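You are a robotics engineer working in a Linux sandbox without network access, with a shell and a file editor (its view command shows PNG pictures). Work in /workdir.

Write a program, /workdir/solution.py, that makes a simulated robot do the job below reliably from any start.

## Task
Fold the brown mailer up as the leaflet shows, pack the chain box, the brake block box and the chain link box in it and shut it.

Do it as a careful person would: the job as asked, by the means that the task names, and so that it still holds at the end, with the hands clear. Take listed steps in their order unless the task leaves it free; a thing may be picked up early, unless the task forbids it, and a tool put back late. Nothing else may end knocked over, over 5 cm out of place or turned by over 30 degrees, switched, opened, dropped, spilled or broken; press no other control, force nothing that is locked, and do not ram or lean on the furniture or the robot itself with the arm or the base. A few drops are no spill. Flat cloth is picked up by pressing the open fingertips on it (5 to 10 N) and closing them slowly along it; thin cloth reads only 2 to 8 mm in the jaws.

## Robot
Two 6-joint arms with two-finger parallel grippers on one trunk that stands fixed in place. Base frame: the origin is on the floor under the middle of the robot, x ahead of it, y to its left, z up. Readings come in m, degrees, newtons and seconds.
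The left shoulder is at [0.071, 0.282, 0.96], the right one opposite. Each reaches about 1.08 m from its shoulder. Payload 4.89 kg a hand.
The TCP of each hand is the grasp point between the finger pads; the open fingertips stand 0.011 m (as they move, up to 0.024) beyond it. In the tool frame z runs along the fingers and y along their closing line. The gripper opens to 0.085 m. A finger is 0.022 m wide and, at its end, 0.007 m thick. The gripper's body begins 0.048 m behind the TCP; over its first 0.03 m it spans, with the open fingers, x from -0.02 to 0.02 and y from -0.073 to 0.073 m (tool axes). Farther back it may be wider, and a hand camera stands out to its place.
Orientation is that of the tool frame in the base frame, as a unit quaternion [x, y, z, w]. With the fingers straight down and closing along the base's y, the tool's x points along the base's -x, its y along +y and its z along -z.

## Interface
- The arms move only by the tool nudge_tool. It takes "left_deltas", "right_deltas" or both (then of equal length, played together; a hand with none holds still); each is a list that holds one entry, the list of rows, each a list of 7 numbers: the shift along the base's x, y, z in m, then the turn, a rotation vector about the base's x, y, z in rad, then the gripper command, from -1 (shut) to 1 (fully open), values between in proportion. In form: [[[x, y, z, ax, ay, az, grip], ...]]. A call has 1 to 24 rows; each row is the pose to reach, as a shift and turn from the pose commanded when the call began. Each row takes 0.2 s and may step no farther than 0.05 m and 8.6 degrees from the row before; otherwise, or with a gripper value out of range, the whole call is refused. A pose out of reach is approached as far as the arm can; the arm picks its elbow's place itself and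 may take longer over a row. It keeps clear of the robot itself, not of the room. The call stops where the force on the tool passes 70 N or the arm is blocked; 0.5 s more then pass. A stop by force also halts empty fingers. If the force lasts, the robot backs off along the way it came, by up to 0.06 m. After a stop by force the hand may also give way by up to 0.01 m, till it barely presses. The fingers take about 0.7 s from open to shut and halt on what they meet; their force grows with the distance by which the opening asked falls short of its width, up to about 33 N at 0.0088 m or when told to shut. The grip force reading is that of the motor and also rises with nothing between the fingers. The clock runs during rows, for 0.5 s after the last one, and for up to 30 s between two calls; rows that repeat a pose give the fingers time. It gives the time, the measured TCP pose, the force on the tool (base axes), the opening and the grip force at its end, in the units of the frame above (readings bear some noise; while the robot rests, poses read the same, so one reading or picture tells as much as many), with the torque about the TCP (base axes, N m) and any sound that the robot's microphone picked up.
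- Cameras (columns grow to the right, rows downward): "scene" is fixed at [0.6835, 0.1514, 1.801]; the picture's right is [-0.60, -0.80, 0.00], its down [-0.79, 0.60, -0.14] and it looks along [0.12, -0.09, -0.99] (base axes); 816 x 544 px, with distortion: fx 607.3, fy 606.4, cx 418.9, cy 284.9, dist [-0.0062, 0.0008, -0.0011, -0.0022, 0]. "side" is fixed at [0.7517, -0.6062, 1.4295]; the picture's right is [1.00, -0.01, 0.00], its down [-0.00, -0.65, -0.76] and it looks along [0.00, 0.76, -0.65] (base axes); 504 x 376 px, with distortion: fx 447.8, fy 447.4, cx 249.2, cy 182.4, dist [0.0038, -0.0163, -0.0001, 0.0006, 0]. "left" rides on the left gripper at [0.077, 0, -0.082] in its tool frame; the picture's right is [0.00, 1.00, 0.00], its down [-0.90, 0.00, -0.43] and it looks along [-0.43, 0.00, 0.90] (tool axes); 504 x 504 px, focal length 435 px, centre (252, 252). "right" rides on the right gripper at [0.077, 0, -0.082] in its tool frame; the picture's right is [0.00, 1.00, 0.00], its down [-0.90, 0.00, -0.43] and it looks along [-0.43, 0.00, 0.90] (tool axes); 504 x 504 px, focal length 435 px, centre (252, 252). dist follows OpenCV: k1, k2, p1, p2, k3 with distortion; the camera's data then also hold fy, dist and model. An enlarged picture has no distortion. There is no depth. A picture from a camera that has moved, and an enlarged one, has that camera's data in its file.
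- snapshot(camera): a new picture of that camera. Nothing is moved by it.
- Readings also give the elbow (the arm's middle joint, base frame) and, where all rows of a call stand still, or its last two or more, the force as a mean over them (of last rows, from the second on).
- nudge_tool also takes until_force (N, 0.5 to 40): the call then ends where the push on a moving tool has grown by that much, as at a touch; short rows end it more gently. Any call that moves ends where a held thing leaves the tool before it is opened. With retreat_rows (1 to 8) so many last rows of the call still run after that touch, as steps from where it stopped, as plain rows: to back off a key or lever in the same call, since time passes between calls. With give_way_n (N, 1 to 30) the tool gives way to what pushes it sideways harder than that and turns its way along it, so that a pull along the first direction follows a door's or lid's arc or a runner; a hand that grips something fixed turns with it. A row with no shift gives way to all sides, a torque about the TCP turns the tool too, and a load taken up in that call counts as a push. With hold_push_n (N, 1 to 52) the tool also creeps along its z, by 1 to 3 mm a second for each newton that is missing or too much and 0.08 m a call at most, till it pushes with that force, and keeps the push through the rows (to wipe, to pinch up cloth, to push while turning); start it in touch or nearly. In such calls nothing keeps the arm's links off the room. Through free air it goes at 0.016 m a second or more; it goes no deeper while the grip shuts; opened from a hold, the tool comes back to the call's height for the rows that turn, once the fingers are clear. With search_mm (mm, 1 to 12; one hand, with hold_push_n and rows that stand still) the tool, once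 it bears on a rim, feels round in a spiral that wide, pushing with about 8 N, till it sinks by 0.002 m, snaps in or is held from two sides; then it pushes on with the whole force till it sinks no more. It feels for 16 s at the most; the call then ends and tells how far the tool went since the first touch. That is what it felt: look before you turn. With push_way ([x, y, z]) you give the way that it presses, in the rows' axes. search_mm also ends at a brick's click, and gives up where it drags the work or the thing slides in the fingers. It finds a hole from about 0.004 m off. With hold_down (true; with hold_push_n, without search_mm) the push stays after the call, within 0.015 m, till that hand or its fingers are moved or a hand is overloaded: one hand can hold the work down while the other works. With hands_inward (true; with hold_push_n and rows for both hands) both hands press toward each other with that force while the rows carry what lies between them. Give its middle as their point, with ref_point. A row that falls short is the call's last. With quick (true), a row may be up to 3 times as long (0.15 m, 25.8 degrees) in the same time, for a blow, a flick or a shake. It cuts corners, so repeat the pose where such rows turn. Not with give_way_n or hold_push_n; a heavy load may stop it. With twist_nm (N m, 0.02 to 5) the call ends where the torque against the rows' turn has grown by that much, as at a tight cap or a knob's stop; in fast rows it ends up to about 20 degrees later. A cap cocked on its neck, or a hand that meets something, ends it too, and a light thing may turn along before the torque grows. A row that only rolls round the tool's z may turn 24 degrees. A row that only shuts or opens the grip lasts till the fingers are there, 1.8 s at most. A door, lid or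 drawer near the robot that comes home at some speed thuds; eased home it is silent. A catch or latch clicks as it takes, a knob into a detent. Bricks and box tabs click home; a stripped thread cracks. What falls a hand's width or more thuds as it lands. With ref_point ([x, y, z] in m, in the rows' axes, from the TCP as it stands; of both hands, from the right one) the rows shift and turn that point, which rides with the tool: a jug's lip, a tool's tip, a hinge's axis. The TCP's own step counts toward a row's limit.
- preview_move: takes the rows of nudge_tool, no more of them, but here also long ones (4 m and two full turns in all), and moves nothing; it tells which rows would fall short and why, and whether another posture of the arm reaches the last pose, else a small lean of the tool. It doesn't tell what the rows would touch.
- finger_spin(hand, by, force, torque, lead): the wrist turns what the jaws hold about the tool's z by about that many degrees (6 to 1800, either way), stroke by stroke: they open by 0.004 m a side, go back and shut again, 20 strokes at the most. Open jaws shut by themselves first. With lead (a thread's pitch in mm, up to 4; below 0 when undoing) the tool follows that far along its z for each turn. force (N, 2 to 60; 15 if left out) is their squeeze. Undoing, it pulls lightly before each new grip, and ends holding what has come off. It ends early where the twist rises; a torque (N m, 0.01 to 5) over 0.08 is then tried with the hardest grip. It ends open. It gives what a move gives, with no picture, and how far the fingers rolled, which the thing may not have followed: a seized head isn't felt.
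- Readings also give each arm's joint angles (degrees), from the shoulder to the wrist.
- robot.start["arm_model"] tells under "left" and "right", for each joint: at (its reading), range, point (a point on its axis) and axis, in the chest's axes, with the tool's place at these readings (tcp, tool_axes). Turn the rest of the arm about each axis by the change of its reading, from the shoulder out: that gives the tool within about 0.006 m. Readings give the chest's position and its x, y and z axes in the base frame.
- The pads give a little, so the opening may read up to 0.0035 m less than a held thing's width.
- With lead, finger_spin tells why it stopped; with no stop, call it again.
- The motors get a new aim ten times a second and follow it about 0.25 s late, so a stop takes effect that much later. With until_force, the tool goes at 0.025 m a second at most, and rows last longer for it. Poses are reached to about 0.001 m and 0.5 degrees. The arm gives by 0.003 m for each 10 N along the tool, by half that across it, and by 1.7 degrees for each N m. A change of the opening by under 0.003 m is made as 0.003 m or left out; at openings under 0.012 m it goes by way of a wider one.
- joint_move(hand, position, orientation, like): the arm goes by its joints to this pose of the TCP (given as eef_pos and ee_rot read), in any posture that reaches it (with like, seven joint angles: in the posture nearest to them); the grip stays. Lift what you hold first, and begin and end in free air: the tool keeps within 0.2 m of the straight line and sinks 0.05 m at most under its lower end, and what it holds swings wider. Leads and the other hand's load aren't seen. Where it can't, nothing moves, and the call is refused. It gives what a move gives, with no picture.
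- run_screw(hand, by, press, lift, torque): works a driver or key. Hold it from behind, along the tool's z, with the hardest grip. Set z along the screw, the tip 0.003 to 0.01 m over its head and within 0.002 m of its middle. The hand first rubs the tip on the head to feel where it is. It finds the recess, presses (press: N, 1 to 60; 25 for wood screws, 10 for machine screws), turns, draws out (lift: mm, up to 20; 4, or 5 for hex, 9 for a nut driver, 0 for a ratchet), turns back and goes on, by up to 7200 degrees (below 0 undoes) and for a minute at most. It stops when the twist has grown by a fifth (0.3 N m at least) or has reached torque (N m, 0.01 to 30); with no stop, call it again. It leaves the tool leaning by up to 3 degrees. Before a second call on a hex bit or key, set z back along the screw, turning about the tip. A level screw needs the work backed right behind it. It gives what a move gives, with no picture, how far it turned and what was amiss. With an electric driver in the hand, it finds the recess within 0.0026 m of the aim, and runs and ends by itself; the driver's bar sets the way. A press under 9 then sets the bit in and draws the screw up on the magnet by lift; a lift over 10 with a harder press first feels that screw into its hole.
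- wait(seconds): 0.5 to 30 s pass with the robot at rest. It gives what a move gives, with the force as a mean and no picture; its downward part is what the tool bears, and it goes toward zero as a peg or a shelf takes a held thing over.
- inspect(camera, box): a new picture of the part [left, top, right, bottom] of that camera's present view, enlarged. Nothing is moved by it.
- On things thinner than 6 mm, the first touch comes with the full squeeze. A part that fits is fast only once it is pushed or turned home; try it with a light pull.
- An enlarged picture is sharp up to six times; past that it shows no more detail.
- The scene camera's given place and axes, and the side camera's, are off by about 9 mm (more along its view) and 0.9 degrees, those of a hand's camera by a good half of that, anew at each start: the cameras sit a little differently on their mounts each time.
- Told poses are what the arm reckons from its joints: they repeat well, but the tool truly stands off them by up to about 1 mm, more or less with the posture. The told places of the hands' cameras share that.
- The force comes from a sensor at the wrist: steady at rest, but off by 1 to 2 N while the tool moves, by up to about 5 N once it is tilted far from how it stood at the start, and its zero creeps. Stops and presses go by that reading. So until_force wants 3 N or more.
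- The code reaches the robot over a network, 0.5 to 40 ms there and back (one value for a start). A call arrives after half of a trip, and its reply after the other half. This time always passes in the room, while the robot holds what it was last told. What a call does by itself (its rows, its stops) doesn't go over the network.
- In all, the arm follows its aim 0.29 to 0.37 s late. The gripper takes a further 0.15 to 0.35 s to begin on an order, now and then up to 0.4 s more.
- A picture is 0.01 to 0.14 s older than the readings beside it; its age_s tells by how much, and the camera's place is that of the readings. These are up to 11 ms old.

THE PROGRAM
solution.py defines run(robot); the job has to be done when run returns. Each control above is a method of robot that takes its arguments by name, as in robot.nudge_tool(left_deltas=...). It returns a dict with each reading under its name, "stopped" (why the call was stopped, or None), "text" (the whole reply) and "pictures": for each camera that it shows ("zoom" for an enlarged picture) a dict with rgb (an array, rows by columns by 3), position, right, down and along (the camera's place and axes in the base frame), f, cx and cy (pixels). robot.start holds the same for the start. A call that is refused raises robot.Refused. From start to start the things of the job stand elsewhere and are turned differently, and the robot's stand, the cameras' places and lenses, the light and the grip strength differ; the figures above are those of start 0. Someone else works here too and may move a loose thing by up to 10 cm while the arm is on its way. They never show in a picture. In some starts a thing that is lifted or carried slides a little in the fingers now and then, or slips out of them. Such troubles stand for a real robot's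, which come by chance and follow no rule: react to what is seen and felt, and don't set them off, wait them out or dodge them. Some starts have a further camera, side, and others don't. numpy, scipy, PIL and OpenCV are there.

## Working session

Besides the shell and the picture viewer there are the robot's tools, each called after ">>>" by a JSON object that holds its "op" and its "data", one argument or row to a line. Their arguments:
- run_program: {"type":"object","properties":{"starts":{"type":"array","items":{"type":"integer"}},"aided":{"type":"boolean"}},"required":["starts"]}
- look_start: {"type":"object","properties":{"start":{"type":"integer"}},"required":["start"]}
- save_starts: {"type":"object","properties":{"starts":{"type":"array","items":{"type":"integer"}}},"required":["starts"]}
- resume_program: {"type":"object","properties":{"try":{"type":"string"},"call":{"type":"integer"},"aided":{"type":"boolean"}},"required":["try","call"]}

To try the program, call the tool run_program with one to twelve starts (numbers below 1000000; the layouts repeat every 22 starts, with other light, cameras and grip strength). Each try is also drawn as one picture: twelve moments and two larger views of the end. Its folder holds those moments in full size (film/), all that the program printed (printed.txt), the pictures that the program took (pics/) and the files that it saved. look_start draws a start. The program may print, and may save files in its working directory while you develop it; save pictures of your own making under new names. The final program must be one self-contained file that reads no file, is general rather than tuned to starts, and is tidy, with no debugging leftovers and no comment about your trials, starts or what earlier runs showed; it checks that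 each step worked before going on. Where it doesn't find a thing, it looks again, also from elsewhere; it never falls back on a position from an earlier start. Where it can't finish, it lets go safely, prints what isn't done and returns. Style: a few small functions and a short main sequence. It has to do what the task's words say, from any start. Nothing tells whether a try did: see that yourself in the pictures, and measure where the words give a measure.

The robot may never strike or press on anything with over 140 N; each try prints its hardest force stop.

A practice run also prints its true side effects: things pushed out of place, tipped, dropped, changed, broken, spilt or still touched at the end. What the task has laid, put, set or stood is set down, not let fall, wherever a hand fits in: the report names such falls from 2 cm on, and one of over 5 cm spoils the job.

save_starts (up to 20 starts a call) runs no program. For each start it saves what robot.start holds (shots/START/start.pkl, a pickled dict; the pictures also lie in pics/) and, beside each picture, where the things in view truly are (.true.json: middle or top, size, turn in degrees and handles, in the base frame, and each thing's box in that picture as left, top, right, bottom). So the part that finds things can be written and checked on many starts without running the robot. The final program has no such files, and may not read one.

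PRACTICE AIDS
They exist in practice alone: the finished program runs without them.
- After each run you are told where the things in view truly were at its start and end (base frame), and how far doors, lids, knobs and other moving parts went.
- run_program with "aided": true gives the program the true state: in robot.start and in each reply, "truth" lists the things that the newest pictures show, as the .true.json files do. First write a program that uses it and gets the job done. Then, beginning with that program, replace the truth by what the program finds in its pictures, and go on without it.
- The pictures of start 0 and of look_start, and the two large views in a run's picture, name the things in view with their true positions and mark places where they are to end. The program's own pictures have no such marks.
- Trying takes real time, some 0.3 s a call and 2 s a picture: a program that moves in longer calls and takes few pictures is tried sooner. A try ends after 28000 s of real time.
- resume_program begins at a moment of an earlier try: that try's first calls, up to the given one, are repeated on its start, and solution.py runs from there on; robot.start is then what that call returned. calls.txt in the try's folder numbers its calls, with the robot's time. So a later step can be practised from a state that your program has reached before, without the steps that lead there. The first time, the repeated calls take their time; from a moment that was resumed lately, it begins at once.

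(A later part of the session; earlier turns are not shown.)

>>> {"op": "run_program", "data": {
  "starts": [8,13,20],
  "aided": true
}}

```text
start 8: the program ran to its end; ended at 615 s after 283 calls; force stops 0; side effects: none; picture: runs/067_start8/film.png
truly, at the start (base frame, m): brown mailer middle [0.77, 0.237, 0.741], turned -28.0 degrees; chain box middle [0.816, -0.18, 0.758], turned 114.0 degrees; brown mailer inside top [0.772, 0.24, 0.743], turned -28.0 degrees; brake block box middle [0.895, -0.143, 0.758], turned 109.0 degrees; chain link box middle [0.978, -0.119, 0.757], turned 116.0 degrees; brown mailer left back ear middle [0.712, 0.372, 0.741], turned to 0.0 degrees (shut 90.0, open 0.0); brown mailer left outer wall middle [0.656, 0.298, 0.741], turned to -0.0 degrees (shut 90.0, open 0.0); brown mailer left wall top middle [0.621, 0.317, 0.741], turned to -0.0 degrees (shut 90.0, open 0.0); brown mailer back wall middle [0.814, 0.319, 0.741], turned to -0.0 degrees (shut 90.0, open 0.0); brown mailer left inner wall middle [0.586, 0.336, 0.741], turned to -0.0 degrees (shut 90.0, open 0.0); brown mailer left front ear middle [0.626, 0.21, 0.741], turned to -0.0 degrees (shut 90.0, open 0.0); brown mailer left lid wing middle [0.761, 0.45, 0.741], turned to 0.0 degrees (shut 90.0, open 0.0); brown mailer front wall middle [0.727, 0.155, 0.741], turned to 0.0 degrees (shut 90.0, open 0.0); brown mailer lid middle [0.858, 0.399, 0.741], turned to -0.0 degrees (shut 90.0, open 0.0); brown mailer right back ear middle [0.915, 0.263, 0.741], turned to 0.0 degrees (shut 90.0, open 0.0); brown mailer right outer wall middle [0.885, 0.175, 0.741], turned to -0.0 degrees (shut 90.0, open 0.0)
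truly, at the end (base frame, m): brown mailer middle [0.681, 0.207, 0.741], turned -89.0 degrees; chain box middle [0.681, 0.195, 0.752], turned -91.0 degrees; brown mailer inside top [0.685, 0.207, 0.743], turned -89.0 degrees; brake block box middle [0.683, 0.197, 0.77], turned -180.0 degrees; chain link box middle [0.682, 0.196, 0.787], turned 179.0 degrees; brown mailer tuck flap middle [0.793, 0.208, 0.946], turned to -1.3 degrees (shut 90.0, open 0.0); brown mailer lid middle [0.759, 0.208, 0.865], turned to -21.4 degrees (shut 90.0, open 0.0); brown mailer left lid wing middle [0.756, 0.317, 0.866], turned to 4.5 degrees (shut 90.0, open 0.0); brown mailer right lid wing middle [0.735, 0.128, 0.875], turned to 94.0 degrees (shut 90.0, open 0.0); brown mailer left wall top middle [0.68, 0.297, 0.814], turned to 92.1 degrees (shut 90.0, open 0.0); brown mailer back wall middle [0.738, 0.208, 0.778], turned to 89.4 degrees (shut 90.0, open 0.0); brown mailer left back ear middle [0.712, 0.298, 0.777], turned to 89.5 degrees (shut 90.0, open 0.0); brown mailer right wall top middle [0.683, 0.117, 0.815], turned to 85.1 degrees (shut 90.0, open 0.0); brown mailer left inner wall middle [0.68, 0.293, 0.778], turned to 87.3 degrees (shut 90.0, open 0.0); brown mailer left outer wall middle [0.68, 0.301, 0.778], turned to 89.6 degrees (shut 90.0, open 0.0); brown mailer right back ear middle [0.714, 0.117, 0.777], turned to 89.5 degrees (shut 90.0, open 0.0)
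truly, parts that move: brown mailer left back ear turns from 90 (shut) to 0 (open) degrees: 0 at the start, 0 to 165.7 on the way, 89.5 at the end; brown mailer left outer wall turns from 90 (shut) to 0 (open) degrees: -0 at the start, -0 to 90.4 on the way, 89.6 at the end; brown mailer left wall top turns from 90 (shut) to 0 (open) degrees: -0 at the start, -0.3 to 94.6 on the way, 92.1 at the end; brown mailer back wall turns from 90 (shut) to 0 (open) degrees: -0 at the start, -0.8 to 130 on the way, 89.4 at the end; brown mailer left inner wall turns from 90 (shut) to 0 (open) degrees: -0 at the start, -0 to 150.6 on the way, 87.3 at the end; brown mailer left front ear turns from 90 (shut) to 0 (open) degrees: -0 at the start, -5.1 to 163.8 on the way, 89.5 at the end; brown mailer left lid wing turns from 90 (shut) to 0 (open) degrees: 0 at the start, 0 to 4.9 on the way, 4.5 at the end; brown mailer front wall turns from 90 (shut) to 0 (open) degrees: 0 at the start, -4.1 to 137.5 on the way, 89.2 at the end
Stopped: the arm stopped: out of reach. Not done: shutting the lid.

start 13: the program ran to its end; ended at 583 s after 270 calls; force stops 0; side effects: none; picture: runs/067_start13/film.png
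truly, at the start (base frame, m): brown mailer middle [0.76, 0.342, 0.741], turned -99.0 degrees; chain box middle [0.695, -0.043, 0.758], turned 75.0 degrees; brown mailer inside top [0.764, 0.342, 0.743], turned -99.0 degrees; brake block box middle [0.78, -0.064, 0.758], turned 70.0 degrees; chain link box middle [0.859, -0.097, 0.757], turned 77.0 degrees; brown mailer front wall middle [0.669, 0.357, 0.741], turned to 0.0 degrees (shut 90.0, open 0.0); brown mailer right front ear middle [0.651, 0.244, 0.741], turned to -0.0 degrees (shut 90.0, open 0.0); brown mailer left front ear middle [0.688, 0.471, 0.741], turned to -0.0 degrees (shut 90.0, open 0.0); order board middle [0.779, -0.069, 0.744], turned 73.0 degrees; brown mailer right outer wall middle [0.739, 0.214, 0.741], turned to -0.0 degrees (shut 90.0, open 0.0); brown mailer right wall top middle [0.733, 0.175, 0.741], turned to 0.0 degrees (shut 90.0, open 0.0); brown mailer left outer wall middle [0.781, 0.471, 0.741], turned to -0.0 degrees (shut 90.0, open 0.0); brown mailer right inner wall middle [0.726, 0.136, 0.741], turned to 0.0 degrees (shut 90.0, open 0.0); brown mailer left wall top middle [0.788, 0.51, 0.741], turned to 0.0 degrees (shut 90.0, open 0.0); brown mailer back wall middle [0.852, 0.327, 0.741], turned to -0.0 degrees (shut 90.0, open 0.0); brown mailer right back ear middle [0.832, 0.214, 0.741], turned to 0.0 degrees (shut 90.0, open 0.0)
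truly, at the end (base frame, m): brown mailer middle [0.676, 0.213, 0.741], turned -90.0 degrees; chain box middle [0.675, 0.208, 0.752], turned 91.0 degrees; brown mailer inside top [0.68, 0.213, 0.743], turned -90.0 degrees; brake block box middle [0.68, 0.203, 0.77], turned 0.0 degrees; chain link box middle [0.68, 0.203, 0.787], turned 1.0 degrees; brown mailer tuck flap middle [0.786, 0.213, 0.947], turned to -1.3 degrees (shut 90.0, open 0.0); brown mailer lid middle [0.753, 0.213, 0.866], turned to -20.9 degrees (shut 90.0, open 0.0); brown mailer left lid wing middle [0.75, 0.322, 0.866], turned to 4.9 degrees (shut 90.0, open 0.0); brown mailer right lid wing middle [0.728, 0.133, 0.875], turned to 94.5 degrees (shut 90.0, open 0.0); brown mailer left wall top middle [0.675, 0.303, 0.814], turned to 92.4 degrees (shut 90.0, open 0.0); brown mailer back wall middle [0.733, 0.213, 0.778], turned to 89.3 degrees (shut 90.0, open 0.0); brown mailer left back ear middle [0.707, 0.303, 0.777], turned to 89.5 degrees (shut 90.0, open 0.0); brown mailer right wall top middle [0.676, 0.122, 0.815], turned to 89.5 degrees (shut 90.0, open 0.0); brown mailer left inner wall middle [0.675, 0.299, 0.778], turned to 87.1 degrees (shut 90.0, open 0.0); brown mailer left outer wall middle [0.675, 0.306, 0.778], turned to 89.6 degrees (shut 90.0, open 0.0); brown mailer right back ear middle [0.708, 0.123, 0.777], turned to 89.5 degrees (shut 90.0, open 0.0)
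truly, parts that move: brown mailer front wall turns from 90 (shut) to 0 (open) degrees: 0 at the start, -4.2 to 138 on the way, 89.1 at the end; brown mailer right front ear turns from 90 (shut) to 0 (open) degrees: -0 at the start, -6 to 164.1 on the way, 89.5 at the end; brown mailer left front ear turns from 90 (shut) to 0 (open) degrees: -0 at the start, -6 to 164.5 on the way, 89.5 at the end; brown mailer right outer wall turns from 90 (shut) to 0 (open) degrees: -0 at the start, -0 to 90.4 on the way, 89.6 at the end; brown mailer right wall top turns from 90 (shut) to 0 (open) degrees: 0 at the start, -0.1 to 93.6 on the way, 89.5 at the end; brown mailer left outer wall turns from 90 (shut) to 0 (open) degrees: -0 at the start, -0 to 90.4 on the way, 89.6 at the end; brown mailer right inner wall turns from 90 (shut) to 0 (open) degrees: 0 at the start, 0 to 149.1 on the way, 89.9 at the end; brown mailer left wall top turns from 90 (shut) to 0 (open) degrees: 0 at the start, -0.2 to 94.7 on the way, 92.4 at the end
Stopped: the arm stopped: out of reach. Not done: shutting the lid.

start 20: the program ran to its end; ended at 598 s after 280 calls; force stops 0; side effects: none; picture: runs/067_start20/film.png
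truly, at the start (base frame, m): brown mailer middle [0.756, 0.227, 0.741], turned -110.0 degrees; chain box middle [0.932, -0.122, 0.758], turned -98.0 degrees; brown mailer inside top [0.76, 0.226, 0.743], turned -110.0 degrees; brake block box middle [0.844, -0.113, 0.758], turned -103.0 degrees; chain link box middle [0.762, -0.09, 0.757], turned -96.0 degrees; brown mailer left front ear middle [0.71, 0.367, 0.741], turned to -0.0 degrees (shut 90.0, open 0.0); brown mailer left wall top middle [0.815, 0.386, 0.741], turned to 0.0 degrees (shut 90.0, open 0.0); brown mailer left outer wall middle [0.801, 0.349, 0.741], turned to -0.0 degrees (shut 90.0, open 0.0); brown mailer left inner wall middle [0.829, 0.423, 0.741], turned to 0.0 degrees (shut 90.0, open 0.0); brown mailer front wall middle [0.669, 0.259, 0.741], turned to -0.0 degrees (shut 90.0, open 0.0); brown mailer left back ear middle [0.882, 0.303, 0.741], turned to 0.0 degrees (shut 90.0, open 0.0); brown mailer right front ear middle [0.63, 0.151, 0.741], turned to -0.0 degrees (shut 90.0, open 0.0); brown mailer back wall middle [0.843, 0.195, 0.741], turned to -0.0 degrees (shut 90.0, open 0.0); brown mailer right inner wall middle [0.683, 0.031, 0.741], turned to 0.0 degrees (shut 90.0, open 0.0); order board middle [0.845, -0.108, 0.744], turned -100.0 degrees; brown mailer right outer wall middle [0.711, 0.105, 0.741], turned to -0.0 degrees (shut 90.0, open 0.0)
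truly, at the end (base frame, m): brown mailer middle [0.722, 0.156, 0.741], turned -89.0 degrees; chain box middle [0.722, 0.15, 0.752], turned -89.0 degrees; brown mailer inside top [0.726, 0.156, 0.743], turned -89.0 degrees; brake block box middle [0.725, 0.146, 0.77], turned -179.0 degrees; chain link box middle [0.724, 0.147, 0.787], turned -179.0 degrees; brown mailer tuck flap middle [0.832, 0.157, 0.947], turned to -1.3 degrees (shut 90.0, open 0.0); brown mailer left lid wing middle [0.796, 0.266, 0.866], turned to 4.8 degrees (shut 90.0, open 0.0); brown mailer lid middle [0.799, 0.157, 0.866], turned to -20.9 degrees (shut 90.0, open 0.0); brown mailer right lid wing middle [0.775, 0.077, 0.875], turned to 94.8 degrees (shut 90.0, open 0.0); brown mailer left wall top middle [0.721, 0.246, 0.814], turned to 92.7 degrees (shut 90.0, open 0.0); brown mailer back wall middle [0.779, 0.157, 0.778], turned to 89.3 degrees (shut 90.0, open 0.0); brown mailer left back ear middle [0.752, 0.247, 0.777], turned to 89.5 degrees (shut 90.0, open 0.0); brown mailer left inner wall middle [0.721, 0.242, 0.778], turned to 86.7 degrees (shut 90.0, open 0.0); brown mailer left outer wall middle [0.721, 0.25, 0.778], turned to 89.6 degrees (shut 90.0, open 0.0); brown mailer right wall top middle [0.723, 0.066, 0.815], turned to 86.7 degrees (shut 90.0, open 0.0); brown mailer left front ear middle [0.689, 0.246, 0.777], turned to 89.5 degrees (shut 90.0, open 0.0)
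truly, parts that move: brown mailer left front ear turns from 90 (shut) to 0 (open) degrees: -0 at the start, -5.7 to 164.7 on the way, 89.5 at the end; brown mailer left wall top turns from 90 (shut) to 0 (open) degrees: 0 at the start, -0.1 to 94.9 on the way, 92.7 at the end; brown mailer left outer wall turns from 90 (shut) to 0 (open) degrees: -0 at the start, -0.1 to 90.4 on the way, 89.6 at the end; brown mailer left inner wall turns from 90 (shut) to 0 (open) degrees: 0 at the start, 0 to 148.6 on the way, 86.7 at the end; brown mailer front wall turns from 90 (shut) to 0 (open) degrees: -0 at the start, -4.4 to 137.8 on the way, 89.1 at the end; brown mailer left back ear turns from 90 (shut) to 0 (open) degrees: 0 at the start, 0 to 162.3 on the way, 89.5 at the end; brown mailer right front ear turns from 90 (shut) to 0 (open) degrees: -0 at the start, -5.7 to 165.3 on the way, 89.5 at the end; brown mailer back wall turns from 90 (shut) to 0 (open) degrees: -0 at the start, -1.2 to 130.6 on the way, 89.3 at the end
Stopped: the arm stopped: out of reach. Not done: shutting the lid.
```

```bash
cd /workdir; for s in 8 13 20; do echo == $s; grep -h ' fit ' runs/067_start$s/log.txt | sed 's/  fit 0//' | tr '\n' ' '; echo; ./G 067_start$s | grep 'slide_blank:1\|lean_lid\|lock_side\|draw_\|tuck\|pick_carton:[18]\|set_down:[36]\|prop' | cut -c1-220; done; ./G 067_start8 262 283
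```

```text
== 8
.53 .44 .43 .42 .48 .48 .37 .39 .41 .45 .47 .43 .42 .31 .42 lbe+4 l-5 .38 lbe+4 l-5 .47 liw+4 lwt-4 .45 rwt+4 lwt-4 .46 rwt+4 .46 rwt+4 .47 riw-4 rwt+4 
23 slide_blank:11 L(81,160,1) F(0,-1,3) R(-80,-160,3)
24 slide_blank:14 L(108,116,1) F(1,2,4) R(-192,-21,0) F(1,-2,4) M=-39,45,-40
25 slide_blank:14 L(101,82,1) F(3,1,4) R(-228,63,0) F(-1,-1,4) M=-62,69,-61
26 slide_blank:16 L(-40,221,152) R(-40,-220,151) M=3,0,1
126 lean_lid_back:5 R(129,31,195) F(-1,-1,4) M=0,0,0 l=-37 tf=-3
127 lean_lid_back:5 R(138,31,189) F(-1,0,3) M=1,0,0 l=-41
128 lean_lid_back:6 wait 
129 lean_lid_back:7 R(-1,-58,240) l=-22 tf=-2
155 lock_sides:6 R(0,-92,14) F(-7,-11,30) o9.2 lbe=88 riw=121 rwt=59
156 prop_front_wall:3 L(-71,61,54) F(-5,1,0) o14.4 M=5,1,0 riw=119 rwt=61
157 lock_side:3 R(3,-89,13) F(-2,-2,36) o9.2 M=6,1,0 riw=118 rwt=62
158 lock_side:3 R(3,-89,12) F(-4,-5,50) o9.2 M=6,1,-1 riw=116 rwt=64
159 lock_side:4 R(2,-87,8) F(-5,0,45) o20.0 M=6,1,0 bw=87 fw=84 riw=92 rwt=88 >> heard: click, click
160 lock_side:10 R(-3,-90,44) o20.0 M=5,0,-2 fw=87
162 lock_sides:10 R(-3,-90,42) F(-2,-2,15) o9.6 M=3,1,0
163 lock_sides:11 L(-99,59,54) o14.0 l=-20
187 lock_side:3 L(0,91,13) F(-7,2,37) o9.2 liw=120 lwt=60
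188 lock_side:3 L(0,91,13) F(-10,3,50) o9.2 liw=118 lwt=62
189 lock_side:4 L(0,90,9) F(-13,-1,46) o20.0 liw=86 lwt=95 >> heard: click, click
190 lock_side:10 L(-6,90,49) o20.0 M=-2,1,0 lwt=94
192 draw_box_near:4 R(-8,-91,40) F(1,2,2) o9.6 M=-4,-1,1
193 draw_box_near:5 R(-9,-105,40) o9.6 M=-4,-15,0
194 draw_box_near:7 R(-8,-90,40) F(-1,0,13) o9.6 M=-3,-1,0
212 pick_carton:8 R(129,-382,9) o72.4 >> touch11
213 pick_carton:11 R(128,-382,17) o52.0 cb=(128,-382,18) bbb=(207,-346,18)
214 pick_carton:13 R(127,-382,110) F(0,0,-3) o52.0 cb=(127,-382,111)t1
217 set_down:3 R(-1,-11,29) o52.0 cb=(-1,-12,30)t1 >> touch22
218 set_down:6 R(-1,-11,31) F(0,0,3) o58.4 cb=(0,-12,12) bw=88
229 pick_carton:8 R(204,-346,9) o68.0 >> touch11
230 pick_carton:11 R(204,-346,11) o48.0 bbb=(205,-348,18)
231 pick_carton:13 R(204,-346,111) o48.0 bbb=(205,-347,118)
233 set_down:3 R(0,-10,23) o48.0 bbb=(2,-10,30) >> touch21
234 set_down:6 R(-1,-10,23) o54.3
245 draw_carton_near:7 R(320,-313,43)
246 draw_carton_near:8 R(331,-310,15)
247 draw_carton_near:9 R(267,-338,15) clb=(233,-349,17)
248 draw_carton_near:10 R(270,-336,42)
254 pick_carton:8 R(234,-349,9) o62.4 >> touch11
255 pick_carton:11 R(235,-349,11) o42.0 clb=(235,-348,18)
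256 pick_carton:13 R(234,-349,111) o42.0 clb=(234,-348,117)
258 set_down:3 R(1,-10,41) F(-1,1,2) o41.6 clb=(0,-11,47)
259 set_down:6 R(1,-11,40) o48.0 clb=(0,-11,48)
280 crease_tuck_flap:8 L(126,38,269) o60.1 cb=(-1,-13,12) M=0,-1,0 tf=-1 >> left hand out of reach, approached as far as the arm can: row 12 (row 12: joint 3 at its end (1 is at the shoulder); short b
== 13
.52 .42 .44 .45 .51 .51 .31 .34 .37 .41 .45 .43 .41 l-4 .29 l-4 .44 .35 .38 liw+4 lwt-4 .46 lwt-4 .46 .47 .40 l-4 
23 slide_blank:11 L(81,160,0) F(-1,-1,4) R(-80,-159,0) F(0,0,3)
24 slide_blank:14 L(-33,124,0) F(3,3,4) R(-124,-192,0) F(1,-1,3) M=-76,-34,10
25 slide_blank:16 L(-40,220,151) R(-40,-220,149) M=3,0,1
125 lean_lid_back:5 R(129,29,195) M=0,-1,0 l=-37 tf=-3
126 lean_lid_back:5 R(137,29,189) M=1,-1,0 l=-41
127 lean_lid_back:6 wait 
128 lean_lid_back:7 R(-1,-61,240) l=-21 tf=-2
153 lock_sides:6 R(0,-91,14) F(-5,-7,31) o9.1 riw=121 rwt=59
154 prop_front_wall:3 L(-70,61,54) F(-6,3,0) o14.0 M=4,1,-2 fw=83 low=0 riw=119 rwt=61
155 lock_side:3 R(2,-89,13) F(-3,-4,38) o9.6 riw=118 rwt=62
156 lock_side:3 R(2,-89,12) F(-6,-8,50) o9.6 M=5,1,-2 fw=84 riw=116 rwt=64
157 lock_side:4 R(0,-87,7) F(-3,1,45) o20.0 M=4,1,-2 bw=88 fw=87 riw=87 rwt=94 >> heard: click, click
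158 lock_side:10 R(-3,-90,42) o20.0 M=2,-2,-2 fw=88 rwt=93
160 lock_sides:10 R(-4,-90,43) F(-2,-2,14) o9.6 M=2,0,-1
161 lock_sides:11 L(-98,60,54) o14.0 l=-20
184 lock_side:3 L(1,92,13) F(-10,3,38) o9.1 fw=89 liw=120 lwt=60
185 lock_side:3 L(1,92,12) F(-12,3,49) o9.1 liw=118 lwt=62
186 lock_side:4 L(0,91,8) F(-11,-1,45) o20.0 liw=86 lwt=95 >> heard: click, click
187 lock_side:10 L(-5,90,49) o20.0 lwt=94
189 draw_box_near:4 R(-6,-90,42) F(0,1,4) o9.6 M=-2,1,0
190 draw_box_near:5 R(-8,-200,42) F(-1,2,5) o9.6 M=-4,-109,0
191 draw_box_near:7 R(-7,-88,42) F(-3,0,16) o9.6 M=-3,1,0
209 pick_carton:8 R(8,-254,9) o72.3 >> touch11
210 pick_carton:11 R(9,-254,17) o51.5 cb=(11,-250,18)
211 pick_carton:13 R(10,-253,110) F(-1,0,-3) o51.5 cb=(11,-249,111)t1
213 set_down:3 R(-1,-9,27) o51.5 cb=(-1,-4,29)t1 >> touch22
214 set_down:6 R(-1,-9,29) F(-1,0,4) o57.2 cb=(-1,-4,12) bw=88
225 pick_carton:8 R(39,-260,9) o67.6 >> touch11
226 pick_carton:11 R(39,-260,11) o48.4 bbb=(41,-255,18)
227 pick_carton:13 R(38,-260,110) o48.4 bbb=(40,-256,117)
229 set_down:3 R(0,-10,23) o48.4 bbb=(5,-10,30) >> touch21
230 set_down:6 R(0,-10,23) o54.3 bbb=(5,-11,30)
241 pick_carton:8 R(173,-314,8) o62.4 >> touch11
242 pick_carton:11 R(173,-314,11) o41.6 clb=(175,-308,18)
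243 pick_carton:13 R(172,-313,110) o41.6 clb=(174,-307,118)
245 set_down:3 R(0,-10,40) o41.6 clb=(5,-10,48)
246 set_down:6 R(0,-10,40) o48.1
267 crease_tuck_flap:8 L(129,39,267) o60.3 cb=(-1,-5,12) M=-1,0,0 tf=-1 >> left hand out of reach, approached as far as the arm can: row 12 (row 12: joint 3 at its end (1 is at the shoulder); short by
== 20
.51 .52 .33 .40 .40 .45 .48 .33 .34 .36 .36 .45 .41 .38 .28 fw-8 .34 l-5 .35 l-5 .38 liw+4 lwt-4 .43 lwt-4 .45 lwt-4 .47 lwt-4 .44 
23 slide_blank:11 L(80,160,1) R(-80,-159,-2)
24 slide_blank:14 L(-30,197,-1) F(1,4,3) R(-76,-129,-3) F(-45,3,5) M=-51,35,17 fw=-1
25 slide_blank:16 L(-39,219,150) R(-34,-225,152) M=7,-18,-1 lfe=1 rfe=1
31 slide_blank:11 L(81,159,3) R(-81,-160,0) F(-1,0,5)
32 slide_blank:14 L(61,169,-1) F(2,0,6) R(-73,-132,0) F(2,2,2) M=-5,18,1 rfe=0
33 slide_blank:16 L(-41,220,151) R(-40,-221,149) M=1,0,0
133 lean_lid_back:5 R(130,31,195) F(-2,5,2) M=2,-1,1 l=-37 lbe=88 tf=-3
134 lean_lid_back:5 R(138,32,189) F(-3,6,2) l=-41
135 lean_lid_back:6 wait 
136 lean_lid_back:7 R(-1,-58,240) F(-2,5,1) l=-21 tf=-2
163 lock_sides:6 R(0,-91,14) F(-10,-6,31) o9.2 riw=121 rwt=59
164 prop_front_wall:3 L(-70,61,54) F(-6,4,2) o14.0 M=5,2,-2 riw=119 rw=-2 rwt=61
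165 lock_side:3 R(3,-89,13) F(-3,-4,37) o9.6 M=6,1,-2 fw=83 riw=118 rwt=62
166 lock_side:3 R(3,-89,12) F(-9,-5,50) o9.6 riw=115 rwt=65
167 lock_side:4 R(1,-86,8) F(-6,1,44) o20.0 bw=87 fw=84 rfe=91 riw=90 rwt=89 >> heard: click, click
168 lock_side:10 R(-4,-90,42) o20.0 M=3,0,-2 fw=87 rfe=90
170 lock_sides:10 R(-4,-89,42) F(0,0,15) o9.6 bw=88
171 lock_sides:11 L(-98,60,54) o14.0 l=-20
194 lock_side:3 L(0,91,14) F(-9,1,36) o9.2 liw=120 lwt=60
195 lock_side:3 L(1,91,11) F(-9,1,50) o9.2 liw=118 lwt=62
196 lock_side:4 L(0,90,7) F(-8,0,46) o20.0 liw=85 lwt=95 >> heard: click, click
197 lock_side:10 L(-6,90,48) o20.0 M=-1,1,0 liw=86 lwt=94
199 draw_box_near:4 R(-8,-90,40) F(1,2,3) o9.6 M=-3,0,0
200 draw_box_near:5 R(-11,-205,40) F(0,4,5) o9.6 M=-5,-114,0
201 draw_box_near:7 R(-8,-89,40) F(-1,3,16) o9.6 M=-3,2,0
219 pick_carton:8 R(198,-287,11) o72.4 >> touch11
220 pick_carton:11 R(198,-287,18) o51.6 cb=(198,-283,18) clb=(30,-246,17)
221 pick_carton:13 R(194,-289,110) F(0,1,-3) o51.6 cb=(193,-285,110)t1
223 set_down:3 R(0,-10,27) F(-1,0,-3) o51.6 cb=(-1,-7,27)t3 riw=92 >> touch22
224 set_down:6 R(0,-10,29) F(0,1,3) o58.0 cb=(0,-7,12) bw=87 fw=88
235 pick_carton:8 R(111,-274,9) o68.4 >> touch11
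236 pick_carton:11 R(111,-274,11) o48.0 bbb=(111,-271,18)
237 pick_carton:13 R(110,-274,110) o48.0 bbb=(112,-272,117)t1
239 set_down:3 R(0,-10,23) o48.0 bbb=(2,-10,30) >> touch21
240 set_down:6 R(0,-10,23) o54.4 bbb=(2,-11,30)
251 pick_carton:8 R(29,-249,9) o62.4 cb=(-1,-7,12) liw=87 >> touch11
252 pick_carton:11 R(28,-248,11) o41.2 clb=(28,-246,19)
253 pick_carton:13 R(28,-248,111) o41.2 clb=(28,-245,118)
255 set_down:3 R(0,-10,40) o41.2 clb=(2,-10,48) M=-1,-1,-1
256 set_down:6 R(0,-10,40) o47.6 clb=(1,-10,48)
277 crease_tuck_flap:8 L(104,49,272) o52.8 M=0,-1,0 tf=-1 >> left hand out of reach, approached as far as the arm can: row 11 (row 11: joint 3 at its end (1 is at the shoulder); short by 0.02 m and 7.
262 leave_mailer:3 R(-25,-170,108) o48.0
  fit 0.46 rwt+4
266 crease_wing:7 R(106,-130,93) F(-2,-1,2) M=-1,0,1
267 crease_wing:8 R(60,-39,119) F(-2,-1,4) cb=(1,-10,12) bbb=(3,-9,30) clb=(1,-9,48) M=1,2,2 l=-25 lwt=93 rw=170
268 crease_wing:10 wait  M=1,2,1
269 crease_wing:11 R(52,-200,156) F(-2,-1,2) cb=(0,-11,12) bbb=(2,-9,30) clb=(1,-10,48) M=0,1,1 l=-22 rw=94
  fit 0.46 rwt+4
273 clamp:3 R(-25,-90,50) o30.4 clb=(-1,-11,48) M=0,0,0
274 pinches:2 R(-25,-90,50) o9.6 riw=94
275 clamp:5 R(-25,-90,50) F(0,0,10) o9.6 clb=(-1,-11,47)
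276 unclamp:2 L(-71,138,127) F(-2,-2,0) o24.4 cb=(-2,-12,12) M=-1,0,0 lwt=92
277 look:5 L(-90,114,324) clb=(-1,-11,48)
  fit 0.47 riw-4 rwt+4
280 crease_tuck_flap:8 L(126,38,269) o60.1 cb=(-1,-13,12) M=0,-1,0 tf=-1 >> left hand out of reach, approached as far as the arm can: row 12 (row 12: joint 3 at its end (1 is at the shoulder); short b
281 let_go:10 R(-71,-90,210) o24.4 cb=(-3,-6,12) bbb=(0,-5,30) clb=(-2,-6,47) M=-2,5,-1 fw=89 l=-21 rwt=85
282 park:2 R(-260,-621,300)
283 let_go:10 L(128,38,275) F(3,1,0) o75.1 >> left hand out of reach, approached as far as the arm can: row 4 (row 4: joint 3 at its end (1 is at the shoulder); short by 0.009 m and 0.0 degrees)
```

```bash
cd /workdir && wc -l src/* && cat src/d_rig.py
```

```text
   91 src/a_head.py
   85 src/b_model.py
  214 src/c_vision.py
  179 src/d_rig.py
  359 src/e_steps.py
  129 src/f_pack.py
   99 src/g_main.py
   69 src/z_dev.py
 1225 total
# ---------------------------------------------------------------- the robot

def aim(fingers, camera_side):
    """Tool orientation from the way the fingers point and the side the camera is on."""
    z = unit(fingers)
    y = unit(np.cross(z, camera_side))
    return Rot.from_matrix(np.column_stack([np.cross(y, z), y, z]))


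DOWN = aim(-EZ, -EX)
ARM_AXIS = {hand: vec(60, s * 420) for hand, s in SIDE.items()}  # the uprights about which the arms swing
RIGHT_REACH = vec(830, -80), 340  # middle and half width of the part of the table that the right arm serves


def leaning(hand, across, ahead=0):
    """Fingers down, tilted toward the other hand and away from the robot."""
    return turn(EY, -ahead) * turn(EX, -SIDE[hand] * across) * DOWN


def outreach(hand, point):
    """The outward lean that a hand needs where the point lies at the end of its arm's reach."""
    outward = vec(*point[:2] - ARM_AXIS[hand], 0)
    return turn(np.cross(outward, EZ), np.clip((np.linalg.norm(outward) - 905) / 4.5, 0, 35))


def finger_length(gap):
    """How far the fingertips stand beyond the TCP."""
    return np.interp(gap, (0, 15, 25, 40, 55, 70, 85), (24, 24.2, 24, 22.7, 20.4, 16.7, 11))


def at(tip=None, rot=None, gap=None):
    """A waypoint for the fingertips in the mailer's frame; what is left out stays as it is."""
    return None if tip is None else np.array(tip, float), rot, gap


def jaws(gap, rows=3):
    """Waypoints that set the opening and give the fingers time."""
    return [at(gap=gap)] * rows


class Rig:
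    """The robot, with what it knows of its cameras and of the mailer."""

    def __init__(self, robot):
        self.robot, self.reply = robot, robot.start
        self.pose, self.folds = np.zeros(3), {}
        self.loose = {'front wall', 'back wall', 'lid', 'tuck flap'}
        self.errors = {camera: np.zeros(6) for camera in robot.start['pictures']}
        self.tcp, self.rot = {}, {}
        self.gap = {hand: min(85, self.opening(hand)) for hand in HANDS}
        self.clicks, self.loaded, self.bearing = 0, False, set()
        for hand in HANDS:
            self.sync(hand)

    @property
    def frame(self):
        return turn(EZ, self.pose[2])

    def opening(self, hand):
        return 1000 * self.reply[f'{hand}_opening']

    def force(self, hand):
        return self.frame.inv().apply(self.reply[f'{hand}_ft_force'])

    def sync(self, hand):
        """Work out the commanded pose from the readings, allowing for the arm's give."""
        force = np.array(self.reply[f'{hand}_ft_force'])
        rot = self.rot[hand] = Rot.from_quat(self.reply[f'{hand}_ee_rot'])
        give = rot.apply(rot.inv().apply(force) * (.29, .29, .5)) * (np.linalg.norm(force) > 4)
        self.tcp[hand] = 1000 * np.array(self.reply[f'{hand}_eef_pos']) - give

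    def aimed(self, hand):
        """The waypoint that the hand was last sent to."""
        tip = self.tcp[hand] + self.rot[hand].apply(EZ * finger_length(self.gap[hand]))
        return unplace(self.pose, tip), self.frame.inv() * self.rot[hand], self.gap[hand]

    def tip(self, hand):
        """Where the fingertips are measured to be."""
        fingers = Rot.from_quat(self.reply[f'{hand}_ee_rot']).apply(EZ * finger_length(self.opening(hand)))
        return unplace(self.pose, 1000 * np.array(self.reply[f'{hand}_eef_pos']) + fingers)

    def rows(self, paths, speed, spin):
        """Cut the hands' paths into rows of (TCP, orientation, opening) in the base frame."""
        rows, here = [], {hand: self.aimed(hand) for hand in paths}
        for goals in itertools.zip_longest(*paths.values(), fillvalue=at()):
            there = {hand: [old if new is None else new for old, new in zip(here[hand], goal)]
                     for hand, goal in zip(paths, goals)}
            swing = {hand: (there[hand][1] * here[hand][1].inv()).as_rotvec() for hand in paths}
            seconds = max(max(np.linalg.norm(there[hand][0] - here[hand][0]) / speed,
                              np.degrees(np.linalg.norm(swing[hand])) / spin) for hand in paths)
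            count = max(1, int(np.ceil(seconds / .2 - 1e-6)))
            for t in np.arange(1, count + 1) / count:
                row = {}
                for hand in paths:
                    tip, gap = (here[hand][i] + t * (there[hand][i] - here[hand][i]) for i in (0, 2))
                    rot = self.frame * Rot.from_rotvec(t * swing[hand]) * here[hand][1]
                    row[hand] = place(self.pose, tip) - rot.apply(EZ * finger_length(gap)), rot, gap
                rows.append(row)
            here = there
        return rows

    def send(self, rows, options):
        deltas = {f'{hand}_deltas': [[
            [*((tcp - self.tcp[hand]) / 1000).tolist(), *(rot * self.rot[hand].inv()).as_rotvec().tolist(),
             float(np.clip(gap / 42.5 - 1, -1, 1))] for tcp, rot, gap in (row[hand] for row in rows)]]
            for hand in rows[0]}
        self.reply = self.robot.nudge_tool(**deltas, **options)
        self.clicks += sum(line.count('click') for line in re.findall('heard:.*', self.reply['text']))
        for hand, last in rows[-1].items():
            self.tcp[hand], self.rot[hand], self.gap[hand] = last

    def check_load(self):
        """Fingers that have reached the opening they were sent to hold no carton."""
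        if self.loaded:
            self.loaded = self.opening('right') > self.gap['right'] + 1.5
            need(self.loaded, 'the carton is not in the fingers', Lost)

    def move(self, paths, speed=150, spin=40, **options):
        """Move hands through their waypoints. False tells that an awaited touch ended the move."""
        for hand in self.bearing & set(paths):
            self.sync(hand)
        self.bearing = self.bearing | set(paths) if 'hold_down' in options else self.bearing - set(paths)
        rows, restarts = self.rows(paths, speed, spin), 0
        while rows:
            self.send(rows[:24], options)
            text, done = self.reply['text'], 24
            halted = self.reply['stopped'] or 'out of reach' in text
            for hand in paths if halted else ():
                self.sync(hand)
            self.check_load()
            if halted:
                if 'as much as was asked' in text:
                    return False
                need('held thing' in text and restarts < 6, f"the arm stopped: {self.reply['stopped'] or 'out of reach'}")
                done, restarts = int(re.search(r'in row (\d+)', text)[1]) - 1, restarts + 1
            rows = rows[done:]
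        for hand in paths:
            off = np.linalg.norm(self.tip(hand) - self.aimed(hand)[0])
            if 'hold_push_n' in options or off > 2.2 and np.linalg.norm(self.force(hand)) < 4:
                self.sync(hand)
        return True

    def go(self, hand, *path, **options):
        return self.move({hand: path}, **options)

    def shift(self, hand, by, **options):
        return self.go(hand, at(self.aimed(hand)[0] + by), **options)

    def press(self, hand, force, rows=5, gap=None, **options):
        self.go(hand, *jaws(gap, rows), hold_push_n=force, push_way=[0, 0, -1], **options)

    def wait(self, seconds):
        self.reply = self.robot.wait(seconds=seconds)

    def snapshot(self, camera):
        data = self.robot.snapshot(camera=camera)['pictures'][camera]
        return View(camera, data, self.errors[camera], self.gap.get(camera))

    def close_up(self, camera, middle, radius):
        """An enlarged view from a fixed camera of the surroundings of a base point."""
        whole = View(camera, self.robot.start['pictures'][camera], self.errors[camera])
        size = whole.data['f'] * radius / np.linalg.norm(middle - whole.stand()[0])
        box = np.clip(whole.project(middle) + vec(-size, size)[:, None], 0, whole.shade.shape[::-1])
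        reply = self.robot.inspect(camera=camera, box=box.astype(int).ravel().tolist())
        return View(camera, reply['pictures']['zoom'], self.errors[camera])


def viewpoint(target, rot, distance):
    """The waypoint at which a hand's camera sees the target, above the shut fingers, from this far."""
    camera, sight = vec(77, 0, -82), vec(-.24, 0, .97)
    return at(target + rot.apply(EZ * finger_length(0) - camera - sight * distance), rot, 0)


def lookout(hand, bearing):
    """A hand's resting place in front of the mailer, from where its camera sees all of it."""
    s = SIDE[hand]
    return viewpoint(vec(10, s * 30, 40), turn(EZ, -s * bearing) * leaning(hand, 0, 20), 430)
```

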